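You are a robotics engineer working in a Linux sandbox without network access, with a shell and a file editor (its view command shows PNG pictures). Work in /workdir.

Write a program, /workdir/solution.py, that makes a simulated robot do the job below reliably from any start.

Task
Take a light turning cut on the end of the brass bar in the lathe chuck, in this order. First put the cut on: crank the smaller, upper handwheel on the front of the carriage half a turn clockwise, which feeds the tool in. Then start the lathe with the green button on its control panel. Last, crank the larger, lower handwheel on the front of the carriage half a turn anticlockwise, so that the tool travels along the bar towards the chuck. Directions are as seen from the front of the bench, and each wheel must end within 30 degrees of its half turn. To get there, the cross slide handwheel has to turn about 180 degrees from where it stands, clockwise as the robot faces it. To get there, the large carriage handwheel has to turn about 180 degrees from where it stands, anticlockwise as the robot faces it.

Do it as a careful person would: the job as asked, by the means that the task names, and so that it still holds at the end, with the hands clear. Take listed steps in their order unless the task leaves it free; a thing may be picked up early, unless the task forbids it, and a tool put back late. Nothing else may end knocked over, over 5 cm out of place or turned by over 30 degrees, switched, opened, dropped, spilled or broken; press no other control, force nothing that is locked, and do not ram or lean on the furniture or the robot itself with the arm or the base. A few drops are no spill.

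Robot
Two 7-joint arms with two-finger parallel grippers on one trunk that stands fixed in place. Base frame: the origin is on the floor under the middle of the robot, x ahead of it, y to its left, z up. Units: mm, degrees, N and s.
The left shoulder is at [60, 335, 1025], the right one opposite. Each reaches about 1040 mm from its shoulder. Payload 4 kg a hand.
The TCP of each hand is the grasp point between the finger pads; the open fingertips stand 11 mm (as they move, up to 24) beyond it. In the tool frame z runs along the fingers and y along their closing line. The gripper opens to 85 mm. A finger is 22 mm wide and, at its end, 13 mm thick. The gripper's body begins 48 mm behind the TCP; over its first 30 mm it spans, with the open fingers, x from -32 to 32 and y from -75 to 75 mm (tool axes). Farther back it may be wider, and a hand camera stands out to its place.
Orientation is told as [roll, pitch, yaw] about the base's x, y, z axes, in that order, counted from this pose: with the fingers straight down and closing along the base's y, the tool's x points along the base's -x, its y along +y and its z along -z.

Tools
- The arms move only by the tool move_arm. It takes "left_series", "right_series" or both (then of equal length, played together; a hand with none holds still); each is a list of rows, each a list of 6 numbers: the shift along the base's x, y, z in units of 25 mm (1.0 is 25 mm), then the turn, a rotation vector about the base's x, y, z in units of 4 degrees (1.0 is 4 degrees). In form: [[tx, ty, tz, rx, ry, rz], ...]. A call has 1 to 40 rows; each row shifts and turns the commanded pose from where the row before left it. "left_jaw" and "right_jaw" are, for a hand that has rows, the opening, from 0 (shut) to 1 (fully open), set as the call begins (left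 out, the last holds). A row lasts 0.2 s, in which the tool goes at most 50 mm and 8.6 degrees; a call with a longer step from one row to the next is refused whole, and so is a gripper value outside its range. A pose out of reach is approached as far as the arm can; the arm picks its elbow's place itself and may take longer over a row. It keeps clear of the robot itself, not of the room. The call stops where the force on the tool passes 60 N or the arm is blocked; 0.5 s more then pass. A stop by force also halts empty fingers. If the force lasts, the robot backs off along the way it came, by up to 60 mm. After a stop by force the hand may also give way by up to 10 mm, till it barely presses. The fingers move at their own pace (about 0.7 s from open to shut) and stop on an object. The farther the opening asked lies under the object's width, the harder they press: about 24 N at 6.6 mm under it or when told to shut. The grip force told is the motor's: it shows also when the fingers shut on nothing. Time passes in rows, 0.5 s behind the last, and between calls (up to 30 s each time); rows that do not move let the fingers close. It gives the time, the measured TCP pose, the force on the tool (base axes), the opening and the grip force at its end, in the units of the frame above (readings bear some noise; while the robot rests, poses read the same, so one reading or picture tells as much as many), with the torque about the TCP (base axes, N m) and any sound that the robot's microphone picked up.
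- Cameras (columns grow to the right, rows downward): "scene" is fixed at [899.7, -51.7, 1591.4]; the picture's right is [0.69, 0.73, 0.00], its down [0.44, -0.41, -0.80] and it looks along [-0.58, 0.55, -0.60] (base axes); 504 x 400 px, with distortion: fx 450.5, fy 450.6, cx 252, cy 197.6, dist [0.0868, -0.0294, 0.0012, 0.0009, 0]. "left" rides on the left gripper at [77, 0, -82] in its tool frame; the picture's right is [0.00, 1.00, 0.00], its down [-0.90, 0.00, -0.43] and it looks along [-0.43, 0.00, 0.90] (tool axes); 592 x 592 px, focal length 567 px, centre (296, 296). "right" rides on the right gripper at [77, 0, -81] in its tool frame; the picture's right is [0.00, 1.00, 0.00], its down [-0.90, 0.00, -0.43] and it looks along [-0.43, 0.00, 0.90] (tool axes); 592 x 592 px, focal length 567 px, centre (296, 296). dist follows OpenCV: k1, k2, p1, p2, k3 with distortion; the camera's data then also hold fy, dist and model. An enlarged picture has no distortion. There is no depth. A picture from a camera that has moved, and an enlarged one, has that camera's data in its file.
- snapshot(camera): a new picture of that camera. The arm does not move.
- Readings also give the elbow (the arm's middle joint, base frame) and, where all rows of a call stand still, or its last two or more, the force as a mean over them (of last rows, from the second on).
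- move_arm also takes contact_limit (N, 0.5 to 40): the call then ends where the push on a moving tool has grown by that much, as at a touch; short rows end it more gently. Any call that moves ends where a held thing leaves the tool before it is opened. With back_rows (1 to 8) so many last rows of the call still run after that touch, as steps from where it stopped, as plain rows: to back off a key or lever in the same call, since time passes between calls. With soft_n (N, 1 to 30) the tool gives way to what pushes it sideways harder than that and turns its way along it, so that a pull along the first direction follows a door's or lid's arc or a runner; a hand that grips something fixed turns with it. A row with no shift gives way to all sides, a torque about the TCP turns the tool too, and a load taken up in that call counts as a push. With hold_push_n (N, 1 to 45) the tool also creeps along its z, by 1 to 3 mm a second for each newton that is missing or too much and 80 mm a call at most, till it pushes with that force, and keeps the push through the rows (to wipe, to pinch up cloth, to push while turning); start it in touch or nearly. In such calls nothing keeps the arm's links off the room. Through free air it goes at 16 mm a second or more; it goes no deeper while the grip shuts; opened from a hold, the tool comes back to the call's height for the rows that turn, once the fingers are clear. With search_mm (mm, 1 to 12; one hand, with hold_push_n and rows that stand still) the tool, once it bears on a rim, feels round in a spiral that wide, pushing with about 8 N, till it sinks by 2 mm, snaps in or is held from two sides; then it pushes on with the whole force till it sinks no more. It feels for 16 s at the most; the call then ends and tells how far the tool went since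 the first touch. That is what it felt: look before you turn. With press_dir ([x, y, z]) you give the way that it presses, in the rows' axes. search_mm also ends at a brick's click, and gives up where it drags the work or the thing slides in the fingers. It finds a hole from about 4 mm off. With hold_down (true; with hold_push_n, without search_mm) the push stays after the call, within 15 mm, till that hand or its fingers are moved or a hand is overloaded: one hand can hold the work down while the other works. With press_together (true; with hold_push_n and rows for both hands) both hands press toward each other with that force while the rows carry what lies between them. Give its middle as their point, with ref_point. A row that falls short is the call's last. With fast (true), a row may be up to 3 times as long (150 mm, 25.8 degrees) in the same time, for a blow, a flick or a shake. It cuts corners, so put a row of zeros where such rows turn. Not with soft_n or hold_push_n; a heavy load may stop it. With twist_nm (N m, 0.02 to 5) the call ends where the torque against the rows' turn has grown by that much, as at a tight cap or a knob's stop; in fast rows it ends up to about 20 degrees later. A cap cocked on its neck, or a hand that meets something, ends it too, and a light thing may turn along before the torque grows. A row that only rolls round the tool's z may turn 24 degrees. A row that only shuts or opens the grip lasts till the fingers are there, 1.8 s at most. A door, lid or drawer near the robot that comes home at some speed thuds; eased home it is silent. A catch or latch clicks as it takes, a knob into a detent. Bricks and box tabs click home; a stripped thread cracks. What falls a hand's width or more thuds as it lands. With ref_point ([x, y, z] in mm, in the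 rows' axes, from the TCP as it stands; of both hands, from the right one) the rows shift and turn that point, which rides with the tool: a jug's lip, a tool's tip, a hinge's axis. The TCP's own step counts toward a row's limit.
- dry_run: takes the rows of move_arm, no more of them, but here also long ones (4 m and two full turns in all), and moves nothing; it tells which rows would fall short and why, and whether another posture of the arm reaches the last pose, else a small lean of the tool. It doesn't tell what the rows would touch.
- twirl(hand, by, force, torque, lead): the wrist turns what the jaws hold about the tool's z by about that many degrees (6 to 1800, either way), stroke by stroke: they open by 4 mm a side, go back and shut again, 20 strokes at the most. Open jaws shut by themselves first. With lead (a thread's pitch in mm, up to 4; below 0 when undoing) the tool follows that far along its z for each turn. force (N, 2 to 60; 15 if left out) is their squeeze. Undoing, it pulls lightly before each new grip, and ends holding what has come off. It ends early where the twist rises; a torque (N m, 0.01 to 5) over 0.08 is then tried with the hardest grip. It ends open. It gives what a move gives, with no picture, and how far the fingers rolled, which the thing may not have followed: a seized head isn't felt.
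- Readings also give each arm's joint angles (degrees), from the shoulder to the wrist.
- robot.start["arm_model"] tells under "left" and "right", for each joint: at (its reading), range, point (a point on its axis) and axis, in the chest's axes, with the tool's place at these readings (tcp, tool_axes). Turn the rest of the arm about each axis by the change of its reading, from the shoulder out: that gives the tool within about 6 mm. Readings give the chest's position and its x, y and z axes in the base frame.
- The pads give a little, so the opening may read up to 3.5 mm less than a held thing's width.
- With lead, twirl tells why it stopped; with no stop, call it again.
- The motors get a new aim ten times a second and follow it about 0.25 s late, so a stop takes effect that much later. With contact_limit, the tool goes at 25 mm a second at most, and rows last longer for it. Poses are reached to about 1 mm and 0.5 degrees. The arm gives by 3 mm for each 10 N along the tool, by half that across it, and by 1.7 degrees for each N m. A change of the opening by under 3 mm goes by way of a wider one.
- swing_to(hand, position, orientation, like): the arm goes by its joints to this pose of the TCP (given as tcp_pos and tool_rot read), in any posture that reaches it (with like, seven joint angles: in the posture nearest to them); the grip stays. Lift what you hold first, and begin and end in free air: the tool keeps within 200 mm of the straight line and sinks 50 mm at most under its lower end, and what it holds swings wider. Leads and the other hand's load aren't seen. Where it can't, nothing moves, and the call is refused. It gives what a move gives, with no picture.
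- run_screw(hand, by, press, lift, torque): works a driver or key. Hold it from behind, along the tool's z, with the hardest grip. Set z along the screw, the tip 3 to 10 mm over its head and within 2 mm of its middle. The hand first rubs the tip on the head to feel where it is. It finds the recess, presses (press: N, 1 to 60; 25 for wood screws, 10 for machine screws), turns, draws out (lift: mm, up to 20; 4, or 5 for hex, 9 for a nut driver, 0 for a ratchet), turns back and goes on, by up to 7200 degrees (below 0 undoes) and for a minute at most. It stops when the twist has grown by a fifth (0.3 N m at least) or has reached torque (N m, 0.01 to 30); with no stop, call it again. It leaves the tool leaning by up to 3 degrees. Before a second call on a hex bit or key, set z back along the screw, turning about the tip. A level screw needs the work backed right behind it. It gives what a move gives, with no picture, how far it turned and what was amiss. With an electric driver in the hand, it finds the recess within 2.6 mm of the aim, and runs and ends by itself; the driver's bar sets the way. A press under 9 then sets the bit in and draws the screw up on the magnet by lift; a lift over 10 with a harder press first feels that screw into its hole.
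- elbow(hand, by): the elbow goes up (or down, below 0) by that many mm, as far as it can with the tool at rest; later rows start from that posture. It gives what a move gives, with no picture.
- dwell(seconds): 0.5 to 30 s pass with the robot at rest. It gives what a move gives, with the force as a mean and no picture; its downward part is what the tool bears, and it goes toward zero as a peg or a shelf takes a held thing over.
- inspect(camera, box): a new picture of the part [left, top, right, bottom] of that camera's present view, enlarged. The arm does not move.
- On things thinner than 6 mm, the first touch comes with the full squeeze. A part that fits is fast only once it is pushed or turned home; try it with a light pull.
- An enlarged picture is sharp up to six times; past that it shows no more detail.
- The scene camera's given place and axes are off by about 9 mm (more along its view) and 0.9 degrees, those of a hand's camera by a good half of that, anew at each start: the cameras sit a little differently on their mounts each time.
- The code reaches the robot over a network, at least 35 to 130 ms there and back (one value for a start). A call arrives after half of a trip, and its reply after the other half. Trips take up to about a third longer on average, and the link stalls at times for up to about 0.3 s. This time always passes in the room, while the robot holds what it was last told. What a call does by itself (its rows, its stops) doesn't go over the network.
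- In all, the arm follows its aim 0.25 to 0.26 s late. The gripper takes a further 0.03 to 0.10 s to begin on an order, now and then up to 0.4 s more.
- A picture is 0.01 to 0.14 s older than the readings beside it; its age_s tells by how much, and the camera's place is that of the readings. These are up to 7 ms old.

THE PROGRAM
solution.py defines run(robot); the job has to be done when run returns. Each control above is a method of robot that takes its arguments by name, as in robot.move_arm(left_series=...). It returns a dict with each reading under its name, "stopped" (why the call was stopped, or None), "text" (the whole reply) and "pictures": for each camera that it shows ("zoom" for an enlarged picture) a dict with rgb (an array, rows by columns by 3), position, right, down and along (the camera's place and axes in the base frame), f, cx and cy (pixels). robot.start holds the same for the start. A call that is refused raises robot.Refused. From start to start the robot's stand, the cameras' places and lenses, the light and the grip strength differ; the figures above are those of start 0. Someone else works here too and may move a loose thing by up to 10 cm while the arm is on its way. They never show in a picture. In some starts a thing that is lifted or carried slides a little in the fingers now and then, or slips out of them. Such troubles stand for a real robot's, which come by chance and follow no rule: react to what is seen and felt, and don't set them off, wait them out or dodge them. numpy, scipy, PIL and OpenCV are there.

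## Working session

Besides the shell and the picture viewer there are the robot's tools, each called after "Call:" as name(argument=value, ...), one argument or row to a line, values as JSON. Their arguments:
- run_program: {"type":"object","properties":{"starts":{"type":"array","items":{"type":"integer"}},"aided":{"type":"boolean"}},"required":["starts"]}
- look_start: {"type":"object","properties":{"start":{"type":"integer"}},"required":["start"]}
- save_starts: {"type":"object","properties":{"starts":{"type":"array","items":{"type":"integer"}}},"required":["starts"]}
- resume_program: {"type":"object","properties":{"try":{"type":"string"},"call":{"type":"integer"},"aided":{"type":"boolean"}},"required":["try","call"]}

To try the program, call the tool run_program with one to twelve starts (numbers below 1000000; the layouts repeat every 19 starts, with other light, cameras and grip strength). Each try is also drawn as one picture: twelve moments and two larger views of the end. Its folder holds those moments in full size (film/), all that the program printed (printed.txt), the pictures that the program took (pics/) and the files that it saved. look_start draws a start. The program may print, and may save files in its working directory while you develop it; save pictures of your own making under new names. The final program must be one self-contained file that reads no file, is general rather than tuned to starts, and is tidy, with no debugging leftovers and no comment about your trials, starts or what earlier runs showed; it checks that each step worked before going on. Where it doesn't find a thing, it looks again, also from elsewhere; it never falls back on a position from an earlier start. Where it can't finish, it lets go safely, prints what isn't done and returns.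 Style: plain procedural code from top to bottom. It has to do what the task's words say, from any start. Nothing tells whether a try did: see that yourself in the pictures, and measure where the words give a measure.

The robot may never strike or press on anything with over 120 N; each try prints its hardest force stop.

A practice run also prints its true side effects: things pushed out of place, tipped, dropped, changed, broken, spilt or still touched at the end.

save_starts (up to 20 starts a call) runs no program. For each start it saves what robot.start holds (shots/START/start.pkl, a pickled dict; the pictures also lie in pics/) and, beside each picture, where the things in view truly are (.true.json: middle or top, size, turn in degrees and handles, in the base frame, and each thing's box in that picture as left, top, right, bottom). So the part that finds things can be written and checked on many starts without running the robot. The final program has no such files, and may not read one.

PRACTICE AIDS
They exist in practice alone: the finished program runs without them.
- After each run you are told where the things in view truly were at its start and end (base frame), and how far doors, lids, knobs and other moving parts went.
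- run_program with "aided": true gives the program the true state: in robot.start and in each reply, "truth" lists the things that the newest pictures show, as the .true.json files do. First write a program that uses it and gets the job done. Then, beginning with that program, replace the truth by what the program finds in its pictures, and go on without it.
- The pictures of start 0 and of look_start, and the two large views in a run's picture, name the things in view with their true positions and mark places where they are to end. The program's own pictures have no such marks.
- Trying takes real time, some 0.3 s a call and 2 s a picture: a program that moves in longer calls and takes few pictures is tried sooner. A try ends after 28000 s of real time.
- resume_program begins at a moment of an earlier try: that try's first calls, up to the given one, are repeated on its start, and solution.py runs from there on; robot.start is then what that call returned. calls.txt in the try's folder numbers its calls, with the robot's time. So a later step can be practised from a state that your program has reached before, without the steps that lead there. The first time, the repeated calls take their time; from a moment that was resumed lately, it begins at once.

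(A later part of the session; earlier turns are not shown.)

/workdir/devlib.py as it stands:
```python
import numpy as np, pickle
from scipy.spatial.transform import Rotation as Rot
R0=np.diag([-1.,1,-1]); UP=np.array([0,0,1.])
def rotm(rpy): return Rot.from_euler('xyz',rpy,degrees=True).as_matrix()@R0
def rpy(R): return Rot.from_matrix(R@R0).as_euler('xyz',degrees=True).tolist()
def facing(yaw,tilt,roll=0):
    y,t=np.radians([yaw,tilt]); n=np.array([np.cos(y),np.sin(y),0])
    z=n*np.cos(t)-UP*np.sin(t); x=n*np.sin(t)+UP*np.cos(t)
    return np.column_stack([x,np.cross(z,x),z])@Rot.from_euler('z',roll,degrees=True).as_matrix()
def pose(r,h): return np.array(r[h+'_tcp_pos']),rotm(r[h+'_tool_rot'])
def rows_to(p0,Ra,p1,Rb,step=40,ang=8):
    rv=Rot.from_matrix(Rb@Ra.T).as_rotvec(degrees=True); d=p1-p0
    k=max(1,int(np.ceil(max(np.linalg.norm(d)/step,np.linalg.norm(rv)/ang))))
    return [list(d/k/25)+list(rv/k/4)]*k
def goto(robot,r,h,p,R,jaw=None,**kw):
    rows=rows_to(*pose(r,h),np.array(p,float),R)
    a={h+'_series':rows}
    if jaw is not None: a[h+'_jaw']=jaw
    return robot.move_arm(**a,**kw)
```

View /workdir/pics/a.png

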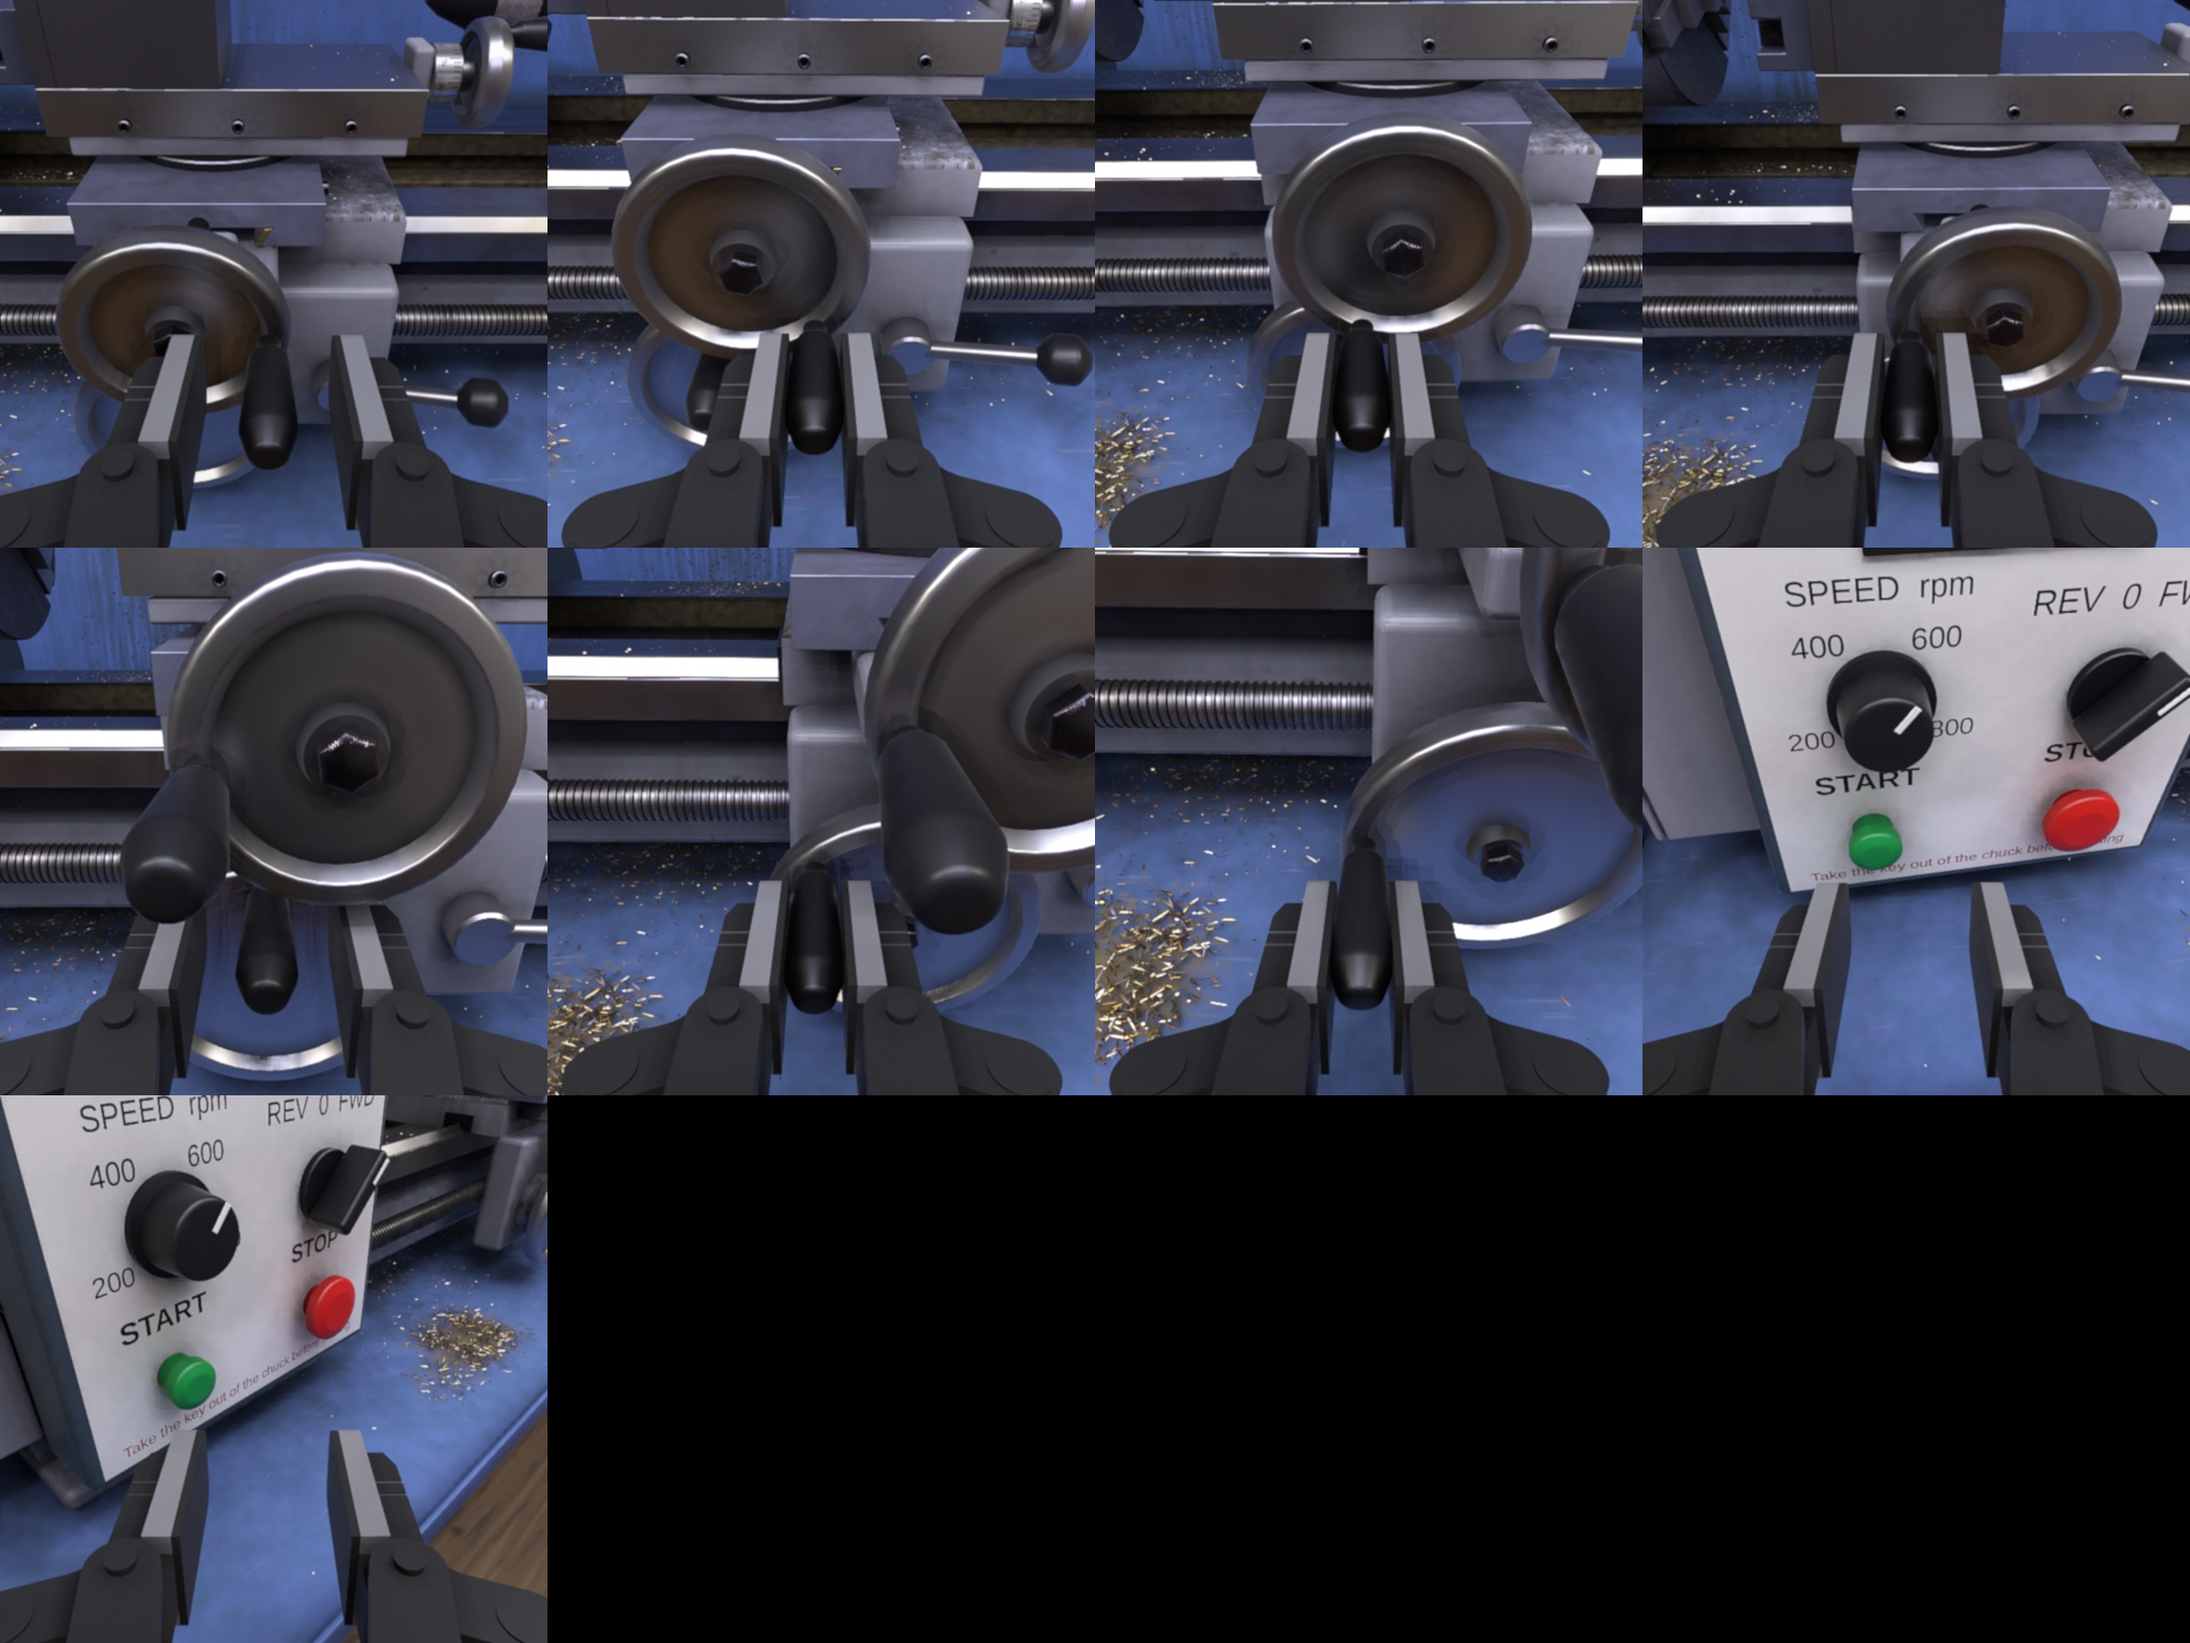

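View /workdir/runs/004_start1/film.png

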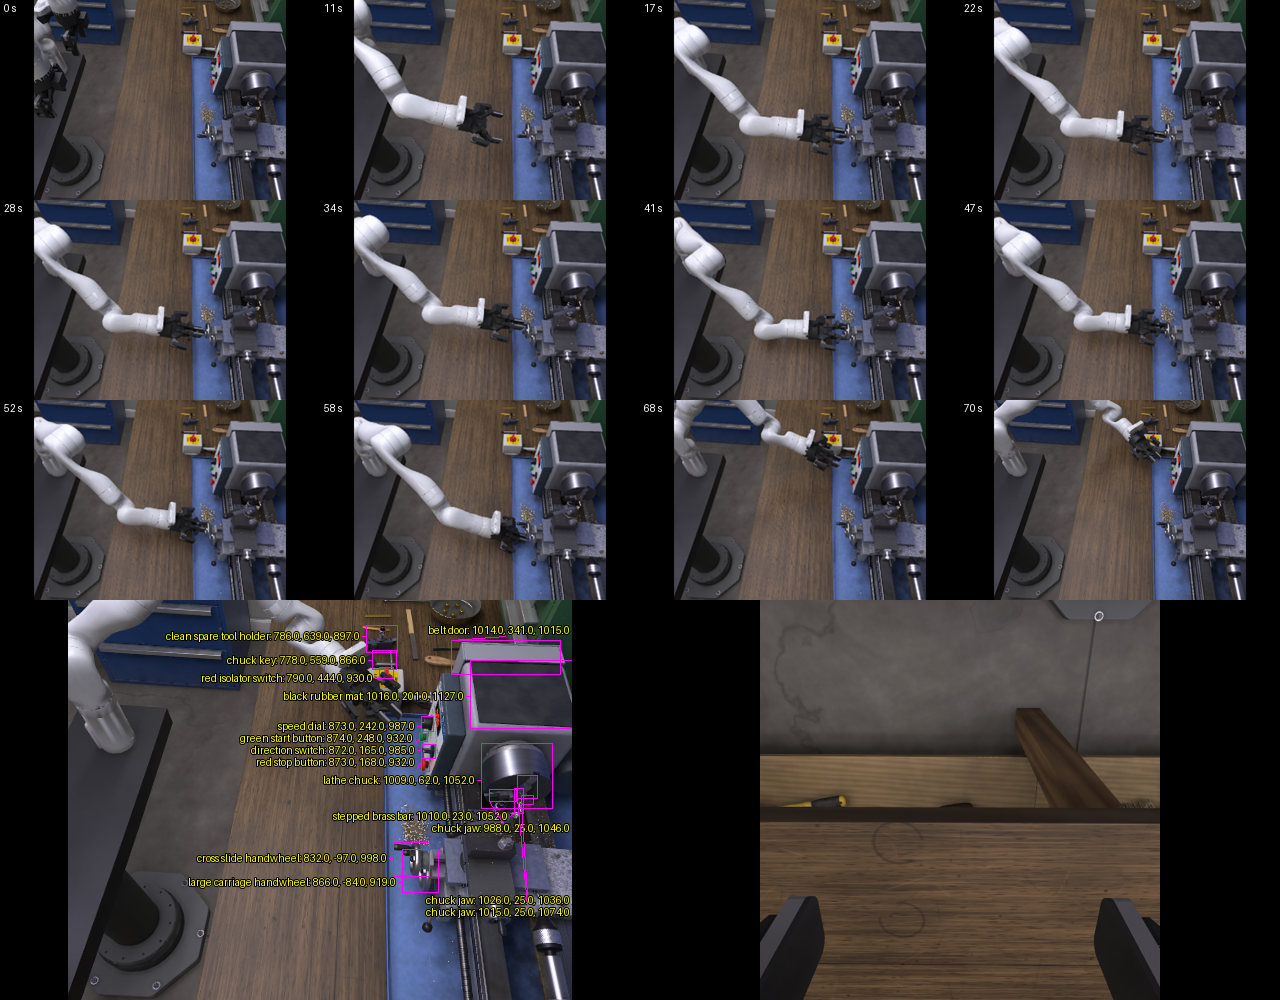

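Call:
save_starts(
  starts=[19,20,21,22,23,24,25,26,27,28,29,30,31,32,33,34,35,36,37,38],
)

```text
shots/19: start.pkl, pics/000_scene.true.json, pics/000_right.true.json, pics/000_left.true.json
shots/20: start.pkl, pics/000_scene.true.json, pics/000_right.true.json, pics/000_left.true.json
shots/21: start.pkl, pics/000_scene.true.json, pics/000_right.true.json, pics/000_left.true.json
shots/22: start.pkl, pics/000_scene.true.json, pics/000_right.true.json, pics/000_left.true.json
shots/23: start.pkl, pics/000_scene.true.json, pics/000_right.true.json, pics/000_left.true.json
shots/24: start.pkl, pics/000_scene.true.json, pics/000_right.true.json, pics/000_left.true.json
shots/25: start.pkl, pics/000_scene.true.json, pics/000_right.true.json, pics/000_left.true.json
shots/26: start.pkl, pics/000_scene.true.json, pics/000_right.true.json, pics/000_left.true.json
shots/27: start.pkl, pics/000_scene.true.json, pics/000_right.true.json, pics/000_left.true.json
shots/28: start.pkl, pics/000_scene.true.json, pics/000_right.true.json, pics/000_left.true.json
shots/29: start.pkl, pics/000_scene.true.json, pics/000_right.true.json, pics/000_left.true.json
shots/30: start.pkl, pics/000_scene.true.json, pics/000_right.true.json, pics/000_left.true.json
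shots/31: start.pkl, pics/000_scene.true.json, pics/000_right.true.json, pics/000_left.true.json
shots/32: start.pkl, pics/000_scene.true.json, pics/000_right.true.json, pics/000_left.true.json
shots/33: start.pkl, pics/000_scene.true.json, pics/000_right.true.json, pics/000_left.true.json
shots/34: start.pkl, pics/000_scene.true.json, pics/000_right.true.json, pics/000_left.true.json
shots/35: start.pkl, pics/000_scene.true.json, pics/000_right.true.json, pics/000_left.true.json
shots/36: start.pkl, pics/000_scene.true.json, pics/000_right.true.json, pics/000_left.true.json
shots/37: start.pkl, pics/000_scene.true.json, pics/000_right.true.json, pics/000_left.true.json
shots/38: start.pkl, pics/000_scene.true.json, pics/000_right.true.json, pics/000_left.true.json
```

Call:
save_starts(
  starts=[39,40,41,42,43,44,45,46,47,48,49,50,51,52,53,54,55,56,57,58],
)

```text
shots/39: start.pkl, pics/000_scene.true.json, pics/000_right.true.json, pics/000_left.true.json
shots/40: start.pkl, pics/000_scene.true.json, pics/000_right.true.json, pics/000_left.true.json
shots/41: start.pkl, pics/000_scene.true.json, pics/000_right.true.json, pics/000_left.true.json
shots/42: start.pkl, pics/000_scene.true.json, pics/000_right.true.json, pics/000_left.true.json
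shots/43: start.pkl, pics/000_scene.true.json, pics/000_right.true.json, pics/000_left.true.json
shots/44: start.pkl, pics/000_scene.true.json, pics/000_right.true.json, pics/000_left.true.json
shots/45: start.pkl, pics/000_scene.true.json, pics/000_right.true.json, pics/000_left.true.json
shots/46: start.pkl, pics/000_scene.true.json, pics/000_right.true.json, pics/000_left.true.json
shots/47: start.pkl, pics/000_scene.true.json, pics/000_right.true.json, pics/000_left.true.json
shots/48: start.pkl, pics/000_scene.true.json, pics/000_right.true.json, pics/000_left.true.json
shots/49: start.pkl, pics/000_scene.true.json, pics/000_right.true.json, pics/000_left.true.json
shots/50: start.pkl, pics/000_scene.true.json, pics/000_right.true.json, pics/000_left.true.json
shots/51: start.pkl, pics/000_scene.true.json, pics/000_right.true.json, pics/000_left.true.json
shots/52: start.pkl, pics/000_scene.true.json, pics/000_right.true.json, pics/000_left.true.json
shots/53: start.pkl, pics/000_scene.true.json, pics/000_right.true.json, pics/000_left.true.json
shots/54: start.pkl, pics/000_scene.true.json, pics/000_right.true.json, pics/000_left.true.json
shots/55: start.pkl, pics/000_scene.true.json, pics/000_right.true.json, pics/000_left.true.json
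shots/56: start.pkl, pics/000_scene.true.json, pics/000_right.true.json, pics/000_left.true.json
shots/57: start.pkl, pics/000_scene.true.json, pics/000_right.true.json, pics/000_left.true.json
shots/58: start.pkl, pics/000_scene.true.json, pics/000_right.true.json, pics/000_left.true.json
```

```bash
cd /workdir; cat > tab2.py <<'E'
import json,pickle,numpy as np,cv2
from devlib import *
print(cv2.__version__)
np.set_printoptions(precision=1,suppress=True,linewidth=200)
tiles=[]
for i in range(59):
    s=pickle.load(open(f'shots/{i}/start.pkl','rb'))
    T={t['name']:t for t in json.load(open(f'shots/{i}/pics/000_scene.true.json'))['things']}
    p,R=pose(s,'left'); c=s['pictures']['left']; sc=s['pictures']['scene']
    g=T.get('green start button')
    if i>=17: print(i,T['cross slide handwheel']['pivot'],T['cross slide handwheel']['now'],T['large carriage handwheel']['now'],R.T@(c['position']-p),c['f'],c['rgb'].shape[:2],'dist' in c,sc['f'],sc.get('model'),sc['rgb'].mean().round(),g and g['box'])
    if g:
        b=g['box']; x,y=(b[0]+b[2])//2,(b[1]+b[3])//2
        tiles.append(cv2.resize(cv2.getRectSubPix(sc['rgb'],(60,80),(x+8,y-5)),None,fx=3,fy=3,interpolation=cv2.INTER_CUBIC))
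while len(tiles)%12: tiles.append(tiles[0]*0)
cv2.imwrite('pics/a.png',np.vstack([np.hstack(tiles[k:k+12]) for k in range(0,len(tiles),12)])[...,::-1])
E
python3 tab2.py
```

```text
4.12.0
17 [852.0, -102.0, 998.0] 0.0 90.0 [ 77.2   0.1 -80.8] 566.7 (592, 592) False 440.2 radial 67.0 [346, 165, 353, 173]
18 [752.0, -102.0, 998.0] 0.0 90.0 [ 77.2   0.7 -80.9] 566.7 (592, 592) False 533.8 radial 86.0 [269, 143, 278, 153]
19 [603.0, 530.0, 998.0] 0.0 90.0 [ 77.2  -0.2 -80.8] 566.7 (592, 592) False 533.8 radial 99.0 [283, 180, 290, 187]
20 [852.0, -102.0, 998.0] 0.0 90.0 [ 77.5  -0.2 -80.9] 566.7 (592, 592) False 432.0 radial 76.0 [350, 192, 357, 200]
21 [752.0, -102.0, 998.0] 0.0 90.0 [ 77.3   0.8 -80.9] 566.7 (592, 592) False 510.6 radial 77.0 [325, 160, 334, 169]
22 [603.0, 530.0, 998.0] 0.0 90.0 [ 76.8   0.1 -81. ] 566.7 (592, 592) False 533.1 radial 90.0 [347, 139, 355, 147]
23 [852.0, -102.0, 998.0] 0.0 90.0 [ 77.2   0.4 -80.9] 566.7 (592, 592) False 473.9 radial 66.0 [328, 134, 336, 143]
24 [752.0, -102.0, 998.0] 0.0 90.0 [ 77.1   0.5 -81. ] 566.7 (592, 592) False 533.8 radial 82.0 [170, 216, 179, 226]
25 [604.0, 530.0, 998.0] 0.0 90.0 [ 76.4   0.4 -81. ] 566.7 (592, 592) False 533.8 radial 73.0 [281, 154, 289, 163]
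26 [852.0, -102.0, 998.0] 0.0 90.0 [ 76.7  -0.1 -81. ] 566.7 (592, 592) False 533.8 radial 77.0 [288, 155, 297, 165]
27 [752.0, -102.0, 998.0] 0.0 90.0 [ 77.1   0.4 -81.2] 566.7 (592, 592) False 533.8 radial 69.0 [281, 150, 290, 160]
28 [852.0, -102.0, 998.0] 0.0 90.0 [ 77.4  -0.3 -80.9] 566.7 (592, 592) False 450.9 radial 82.0 [362, 148, 370, 156]
29 [752.0, -102.0, 998.0] 0.0 90.0 [ 76.8  -0.2 -81.3] 566.7 (592, 592) False 533.8 radial 76.0 [289, 153, 298, 162]
30 [852.0, -102.0, 998.0] 0.0 90.0 [ 76.8   0.3 -80.8] 566.7 (592, 592) False 445.4 radial 73.0 [340, 159, 348, 167]
31 [752.0, -102.0, 998.0] 0.0 90.0 [ 77.1   0.5 -81. ] 566.7 (592, 592) False 533.8 radial 81.0 [184, 218, 195, 228]
32 [852.0, -102.0, 998.0] 0.0 90.0 [ 76.6   0.2 -80.9] 566.7 (592, 592) False 533.8 radial 84.0 [322, 174, 328, 181]
33 [752.0, -102.0, 998.0] 0.0 90.0 [ 76.8   0.4 -81. ] 566.7 (592, 592) False 533.8 radial 98.0 [277, 169, 284, 176]
34 [852.0, -102.0, 998.0] 0.0 90.0 [ 76.7   0.4 -81. ] 566.7 (592, 592) False 533.8 radial 108.0 [195, 162, 203, 169]
35 [752.0, -102.0, 998.0] 0.0 90.0 [ 77.2   0.  -80.9] 566.7 (592, 592) False 498.4 radial 51.0 [333, 159, 340, 168]
36 [852.0, -102.0, 998.0] 0.0 90.0 [ 76.5  -0.1 -80.9] 566.7 (592, 592) False 533.8 radial 80.0 [290, 145, 299, 154]
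37 [752.0, -102.0, 998.0] 0.0 90.0 [ 77.2   0.4 -81. ] 566.7 (592, 592) False 533.8 radial 79.0 [280, 140, 286, 148]
38 [604.0, 530.0, 998.0] 0.0 90.0 [ 77.3   0.4 -81.1] 566.7 (592, 592) False 533.8 radial 92.0 [289, 194, 295, 200]
39 [852.0, -102.0, 998.0] 0.0 90.0 [ 77.2  -0.1 -81. ] 566.7 (592, 592) False 533.8 radial 87.0 [269, 168, 276, 175]
40 [752.0, -102.0, 998.0] 0.0 90.0 [ 76.6  -0.6 -80.7] 566.7 (592, 592) False 533.8 radial 76.0 [272, 150, 282, 160]
41 [604.0, 530.0, 998.0] 0.0 90.0 [ 77.   -0.4 -81. ] 566.7 (592, 592) False 524.7 radial 81.0 [317, 154, 325, 163]
42 [852.0, -102.0, 998.0] 0.0 90.0 [ 76.6  -0.2 -81.4] 566.7 (592, 592) False 533.8 radial 112.0 [270, 174, 275, 180]
43 [752.0, -102.0, 998.0] 0.0 90.0 [ 76.8   0.2 -81.1] 566.7 (592, 592) False 533.8 radial 94.0 [269, 174, 276, 181]
44 [604.0, 530.0, 998.0] 0.0 90.0 [ 76.6   0.4 -80.9] 566.7 (592, 592) False 493.2 radial 77.0 [254, 130, 263, 139]
45 [852.0, -102.0, 998.0] 0.0 90.0 [ 77.    0.3 -81.1] 566.7 (592, 592) False 533.8 radial 99.0 [132, 270, 141, 280]
46 [752.0, -102.0, 998.0] 0.0 90.0 [ 76.9  -0.1 -80.9] 566.7 (592, 592) False 533.8 radial 76.0 [273, 154, 282, 164]
47 [852.0, -102.0, 998.0] 0.0 90.0 [ 76.5  -0.5 -80.9] 566.7 (592, 592) False 440.1 radial 79.0 [357, 144, 364, 152]
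48 [752.0, -102.0, 998.0] 0.0 90.0 [ 77.3  -0.2 -80.8] 566.7 (592, 592) False 476.5 radial 82.0 [336, 159, 344, 168]
49 [852.0, -102.0, 998.0] 0.0 90.0 [ 77.1   0.2 -80.9] 566.7 (592, 592) False 533.8 radial 58.0 [210, 212, 220, 221]
50 [752.0, -102.0, 998.0] 0.0 90.0 [ 76.8   0.5 -80.7] 566.7 (592, 592) False 533.8 radial 78.0 [285, 157, 294, 167]
51 [852.0, -102.0, 998.0] 0.0 90.0 [ 77.    0.1 -80.9] 566.7 (592, 592) False 533.8 radial 94.0 [271, 171, 277, 178]
52 [752.0, -102.0, 998.0] 0.0 90.0 [ 77.2   0.2 -81.1] 566.7 (592, 592) False 533.8 radial 75.0 [235, 185, 244, 194]
53 [852.0, -102.0, 998.0] 0.0 90.0 [ 77.3  -0.2 -81.1] 566.7 (592, 592) False 464.6 radial 79.0 [344, 151, 352, 159]
54 [752.0, -102.0, 998.0] 0.0 90.0 [ 76.8  -0.4 -81.2] 566.7 (592, 592) False 533.8 radial 83.0 [281, 160, 289, 167]
55 [852.0, -102.0, 998.0] 0.0 90.0 [ 77.    0.  -80.9] 566.7 (592, 592) False 458.8 radial 80.0 [335, 146, 343, 155]
56 [752.0, -102.0, 998.0] 0.0 90.0 [ 76.7   0.1 -81.1] 566.7 (592, 592) False 524.6 radial 76.0 [287, 126, 296, 137]
57 [604.0, 530.0, 998.0] 0.0 90.0 [ 77.1   0.6 -81. ] 566.7 (592, 592) False 533.8 radial 87.0 [285, 183, 291, 190]
58 [852.0, -102.0, 998.0] 0.0 90.0 [ 77.2   0.6 -80.9] 566.7 (592, 592) False 533.8 radial 82.0 [265, 163, 274, 172]
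```

View /workdir/pics/a.png

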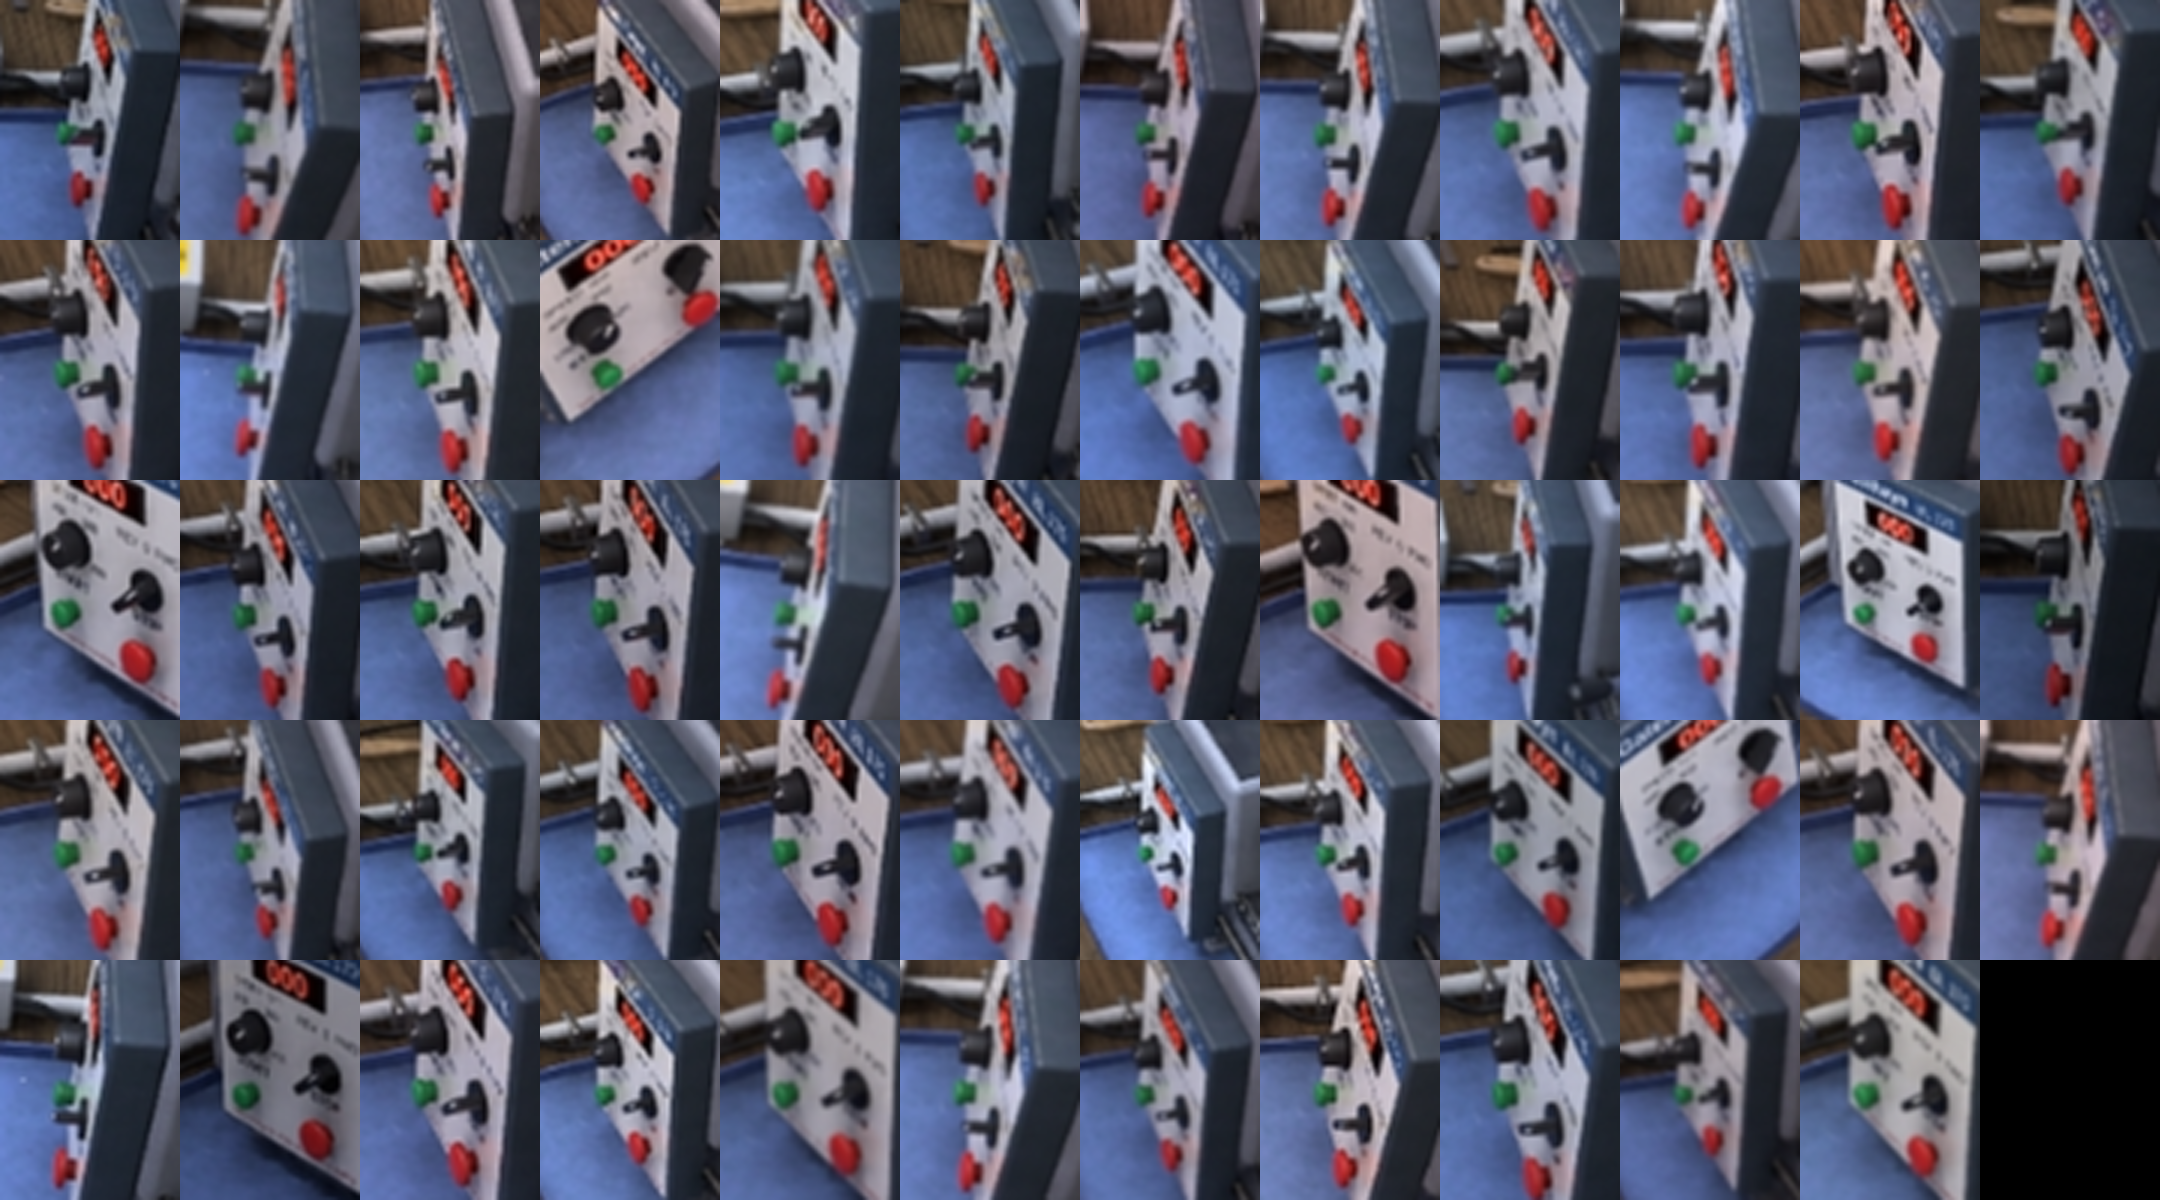

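```bash
mkdir -p /workdir/parts; cd /workdir; cat > parts/10_head.py <<'E'
"""Take a light turning cut: put the cut on, start the lathe, feed the carriage.

The hand camera is calibrated on the control panel, which also gives the lathe's
frame: x into the lathe, y to the left as seen from the front, z up, with its
origin on the face of the green button. Units are mm, degrees and N.
"""
from itertools import combinations, product
from types import SimpleNamespace

import cv2
import numpy as np
from scipy.ndimage import map_coordinates
from scipy.optimize import least_squares, minimize
from scipy.spatial.transform import Rotation

X, Y, Z = np.eye(3)
FINGERS_DOWN = np.diag([-1.0, 1.0, -1.0])
STILL = [0.0] * 6

# The gripper.
FULL_OPENING = 85.0
FINGERTIP = 24.0            # shut fingertips beyond the TCP
FINGER_HALF_WIDTH = 11.0

# The build of the lathe.
BUTTON_SPACING = 80.0       # the red button is this far to the right of the green one
GREEN_SIZE, RED_SIZE = 17.0, 22.0
BUTTON_TRAVEL = 5.0
DISPLAY = np.array([12.0, -41.0, 114.0])    # the speed display, from the green button
CRANK_REACH = 80.0          # the cranks stand out at most this far in front of the buttons
HEADSTOCK_TOP = 210.0       # above the buttons
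TRAY_DEPTH = 70.0           # below the buttons


# ---------------------------------------------------------------- geometry

def unit(vectors):
    return vectors / np.linalg.norm(vectors, axis=-1, keepdims=True)


def turn(axis, degrees):
    return cv2.Rodrigues(np.radians(degrees) * np.asarray(axis, float))[0]


def rotation_vector(matrix):
    return Rotation.from_matrix(matrix).as_rotvec(degrees=True)


def wrapped(degrees):
    return (degrees + 180.0) % 360.0 - 180.0


def pointing(tilt, heading=0.0):
    """Tool axes that point along x, tilted down, with the camera on top."""
    return turn(Z, heading) @ turn(Y, tilt) @ np.column_stack([Z, -Y, X])


def level_frame(origin, inward):
    inward = unit(inward * [1, 1, 0])
    return SimpleNamespace(origin=origin, axes=np.column_stack([inward, np.cross(Z, inward), Z]))


def to_base(frame, points):
    return points @ frame.axes.T + frame.origin


def to_frame(frame, points):
    return (points - frame.origin) @ frame.axes


# ---------------------------------------------------------------- pictures

def make_view(picture):
    """An undistorted picture with its camera's place and axes (right, down, along)."""
    rgb = np.ascontiguousarray(picture["rgb"], np.uint8)
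    f, cx, cy = picture["f"], picture["cx"], picture["cy"]
    if picture.get("dist") is not None:
        lens = np.array([[f, 0, cx], [0, picture.get("fy", f), cy], [0, 0, 1]])
        ideal = np.array([[f, 0, cx], [0, f, cy], [0, 0, 1]])
        rgb = cv2.undistort(rgb, lens, np.asarray(picture["dist"], float), None, ideal)
    axes = np.column_stack([picture["right"], picture["down"], picture["along"]])
    return SimpleNamespace(rgb=rgb, f=f, middle=np.array([cx, cy]) - 0.5,
                           place=np.array(picture["position"], float),
                           axes=Rotation.from_matrix(axes).as_matrix())


def corrected(view, mount_error):
    """The view with its camera shifted and turned by six numbers in its own axes."""
    return SimpleNamespace(**{**vars(view), "place": view.place + view.axes @ mount_error[:3],
                              "axes": view.axes @ turn(mount_error[3:], 1.0)})


def in_frame(view, frame):
    return SimpleNamespace(**{**vars(view), "place": to_frame(frame, view.place),
                              "axes": frame.axes.T @ view.axes})


def project(view, points):
    local = (points - view.place) @ view.axes
    return view.middle + view.f * local[..., :2] / np.maximum(local[..., 2:], 1.0)


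def rays(view, pixels):
    flat = (pixels - view.middle) / view.f
    return unit(np.concatenate([flat, np.ones_like(flat[..., :1])], axis=-1) @ view.axes.T)


def triangulate(views, pixels):
    """The points nearest to the rays through each view's pixels."""
    total, right_side = 0.0, 0.0
    for view, pixel in zip(views, pixels):
        ray = rays(view, pixel)
        across = np.eye(3) - ray[..., :, None] * ray[..., None, :]
        total, right_side = total + across, right_side + across @ view.place
    return np.linalg.solve(total + 1e-9 * np.eye(3), right_side[..., None])[..., 0]


def colour_mask(view, channel, purity):
    """Where one colour channel outweighs both others by that share of itself."""
    rgb = view.rgb.astype(float)
    lead = rgb[..., channel] - np.delete(rgb, channel, axis=2).max(axis=2)
    return (lead > purity * rgb[..., channel]) & (lead > 70 * purity)


def blobs(mask):
    """Middle pixel and diameter of each compact patch."""
    count, _, stats, middles = cv2.connectedComponentsWithStats(mask.astype(np.uint8))
    return [(middles[k], 2 * np.sqrt(stats[k, 4] / np.pi)) for k in range(1, count)
            if stats[k, 4] >= max(5, 0.25 * stats[k, 2:4].max() ** 2)]


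def find_panel(view):
    """A green button, level with a red one and below a red display, gives a rough frame."""
    red_mask = colour_mask(view, 0, 0.5)
    red_pixels = np.argwhere(red_mask)[:, ::-1]
    best = None
    for (green, green_size), (red, red_size) in product(blobs(colour_mask(view, 1, 0.25)),
                                                        blobs(red_mask)):
        sight = rays(view, np.array([green, red]))
        if sight[:, 2].max() > -0.1:
            continue
        offsets = sight / -sight[:, 2:]
        offsets *= BUTTON_SPACING / max(np.linalg.norm(offsets[1] - offsets[0]), 1e-6)
        frame = level_frame(view.place + offsets[0], np.cross(Z, offsets[1] - offsets[0]))
        scale = offsets @ view.axes[:, 2] / view.f
        misfit = np.abs(np.log(scale * [green_size / GREEN_SIZE, red_size / RED_SIZE]))
        display = project(view, to_base(frame, DISPLAY))
        gap = np.linalg.norm(red_pixels - display, axis=1).min() * scale[0]
        facing = offsets[0] @ frame.axes[:, 0] > 0
        if facing and misfit[0] < 0.9 and misfit[1] < 0.4 and gap < 20:
            cost = misfit.sum() + gap / 20
            if best is None or cost < best.cost:
                best = SimpleNamespace(cost=cost, frame=frame, green=green, red=red)
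    return best

E
cat > t_panel.py <<'E'
import json,pickle
exec(open('parts/10_head.py').read())
np.set_printoptions(precision=1,suppress=True,linewidth=200)
import glob
for i in sorted(int(d.split('/')[1]) for d in glob.glob('shots/*')):
    s=pickle.load(open(f'shots/{i}/start.pkl','rb'))
    T={t['name']:t for t in json.load(open(f'shots/{i}/pics/000_scene.true.json'))['things']}
    g=T.get('green start button')
    b=find_panel(make_view(s['pictures']['scene']))
    o=[find_panel(make_view(s['pictures'][h])) is not None for h in('left','right')]
    if b is None or g is None: print(i,'NONE',b,g); continue
    a=b.frame.axes[:,0]
    print(i,'%.2f'%b.cost,b.frame.origin-g['handles'][0],'%.1f'%(np.degrees(np.arctan2(a[1],a[0])-np.arctan2(g['axis'][1],g['axis'][0]))),any(o) or '',end=' | ')
E
python3 t_panel.py
```

```text
0 1.22 [ 23.4 -13.7  35.6] 0.1  | 1 0.76 [ 9.3 -0.5 17.8] -1.6  | 2 0.67 [-39.   17.1  -1.3] 0.0  | 3 0.25 [24.6 19.8  4.9] -1.9  | 4 0.53 [  9.2 -14.5  36.9] -1.6  | 5 0.80 [ 29.  -19.6 -10.3] -2.4  | 6 0.86 [-20.3   7.3  23.7] -0.2  | 7 0.70 [ 17.    2.7 -16.6] -1.1  | 8 0.49 [ 8.5 12.5 -9.3] -0.1  | 9 0.82 [ 16.4   3.3 -22.4] -1.0  | 10 0.33 [ 2.1 -2.4 22.4] -1.0  | 11 0.65 [  9.5 -22.7  16. ] -1.0  | 12 0.59 [2.1 6.8 8.2] -0.6  | 13 NONE None {'name': 'green start button', 'centre': [874.0, 248.0, 932.0], 'handles': [[867.0, 248.0, 932.0]], 'moves': 'slides', 'axis': [1.0, 0.0, 0.0], 'now': -0.0, 'shut_open': [0.0, 5.0], 'box': [367, 158, 374, 165]}
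14 0.38 [ -2.1   2.7 -11.2] -0.6  | 15 0.24 [ 5.8  3.6 -2.3] -0.7  | 16 0.72 [ 26.7   6.2 -16.9] -0.9  | 17 0.92 [  4.3 -28.5  32.5] -1.2  | 18 0.66 [-7.5  2.5 30.1] -0.7  | 19 0.72 [-14.3 -16.  -38.6] 0.3  | 20 0.62 [ 23.6  -3.9 -14.3] 0.2  | 21 0.78 [  1.1 -26.5  20.4] -0.8  | 22 0.48 [ 18.   43.4 -10.6] -1.3  | 23 0.63 [  0.6 -15.5  26.5] -0.8  | 24 0.10 [-26.1 -14.8  18.1] -2.2  | 25 0.51 [ 4.3  2.8 -9.3] 0.0  | 26 0.36 [22.9  4.1 13.6] -1.4  | 27 0.40 [ -1.1 -15.1  10.7] -1.4  | 28 NONE None {'name': 'green start button', 'centre': [874.0, 248.0, 932.0], 'handles': [[867.0, 248.0, 932.0]], 'moves': 'slides', 'axis': [1.0, 0.0, 0.0], 'now': -0.0, 'shut_open': [0.0, 5.0], 'box': [362, 148, 370, 156]}
29 0.31 [28.8 -5.4 -3.7] -0.8  | 30 0.42 [10.1  1.1  8.3] -1.6  | 31 0.12 [ -8.  -13.8   5.6] -1.2  | 32 NONE None {'name': 'green start button', 'centre': [874.0, 248.0, 932.0], 'handles': [[867.0, 248.0, 932.0]], 'moves': 'slides', 'axis': [1.0, 0.0, 0.0], 'now': -0.0, 'shut_open': [0.0, 5.0], 'box': [322, 174, 328, 181]}
33 0.96 [  6.2 -17.2  24.5] -2.3  | 34 0.14 [-13.9  -3.7  49.2] -2.8  | 35 1.02 [  1.4 -17.7  16.5] 0.1  | 36 0.23 [27.7 -4.4 10. ] -2.1  | 37 0.72 [11.2 11.   9.6] -1.2  | 38 0.43 [-22.6  44.1 -49.8] 0.0  | 39 0.41 [ 3.3 -9.  -5.3] -0.8  | 40 0.14 [-0.6 -3.1 16.1] -1.0  | 41 0.73 [ 0.9  8.8 -4.9] -0.5  | 42 0.89 [  9.6 -12.5   7.2] -1.1  | 43 0.46 [-16.  -12.6   5.3] 0.3  | 44 0.18 [  1.4   8.1 -18.2] -1.0  | 45 0.13 [-7.3 -7.2 -9.1] -2.4  | 46 0.15 [-3.5  6.  -0.7] 0.2  | 47 0.72 [14.4 -6.1 14.8] -1.1  | 48 0.88 [-16.4  17.1 -38. ] 0.3  | 49 0.12 [-9.8 -2.2 10. ] -1.4  | 50 0.45 [13.1 -5.7  0.7] -1.8  | 51 0.32 [10.3  5.5 -6.2] -0.8  | 52 0.13 [  6.2   2.2 -18.5] -1.1  | 53 0.62 [ -1.  -22.1   1.6] -0.8  | 54 0.56 [28.   7.  -9.9] -1.9  | 55 0.38 [ 4.2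 -8.2  3.8] -0.8  | 56 0.48 [ 9.7  0.5 22.4] -1.9  | 57 0.60 [  8.6 -29.9  23.1] -1.7  | 58 0.22 [ 16.2 -18.1  21.8] -1.9  | 
```

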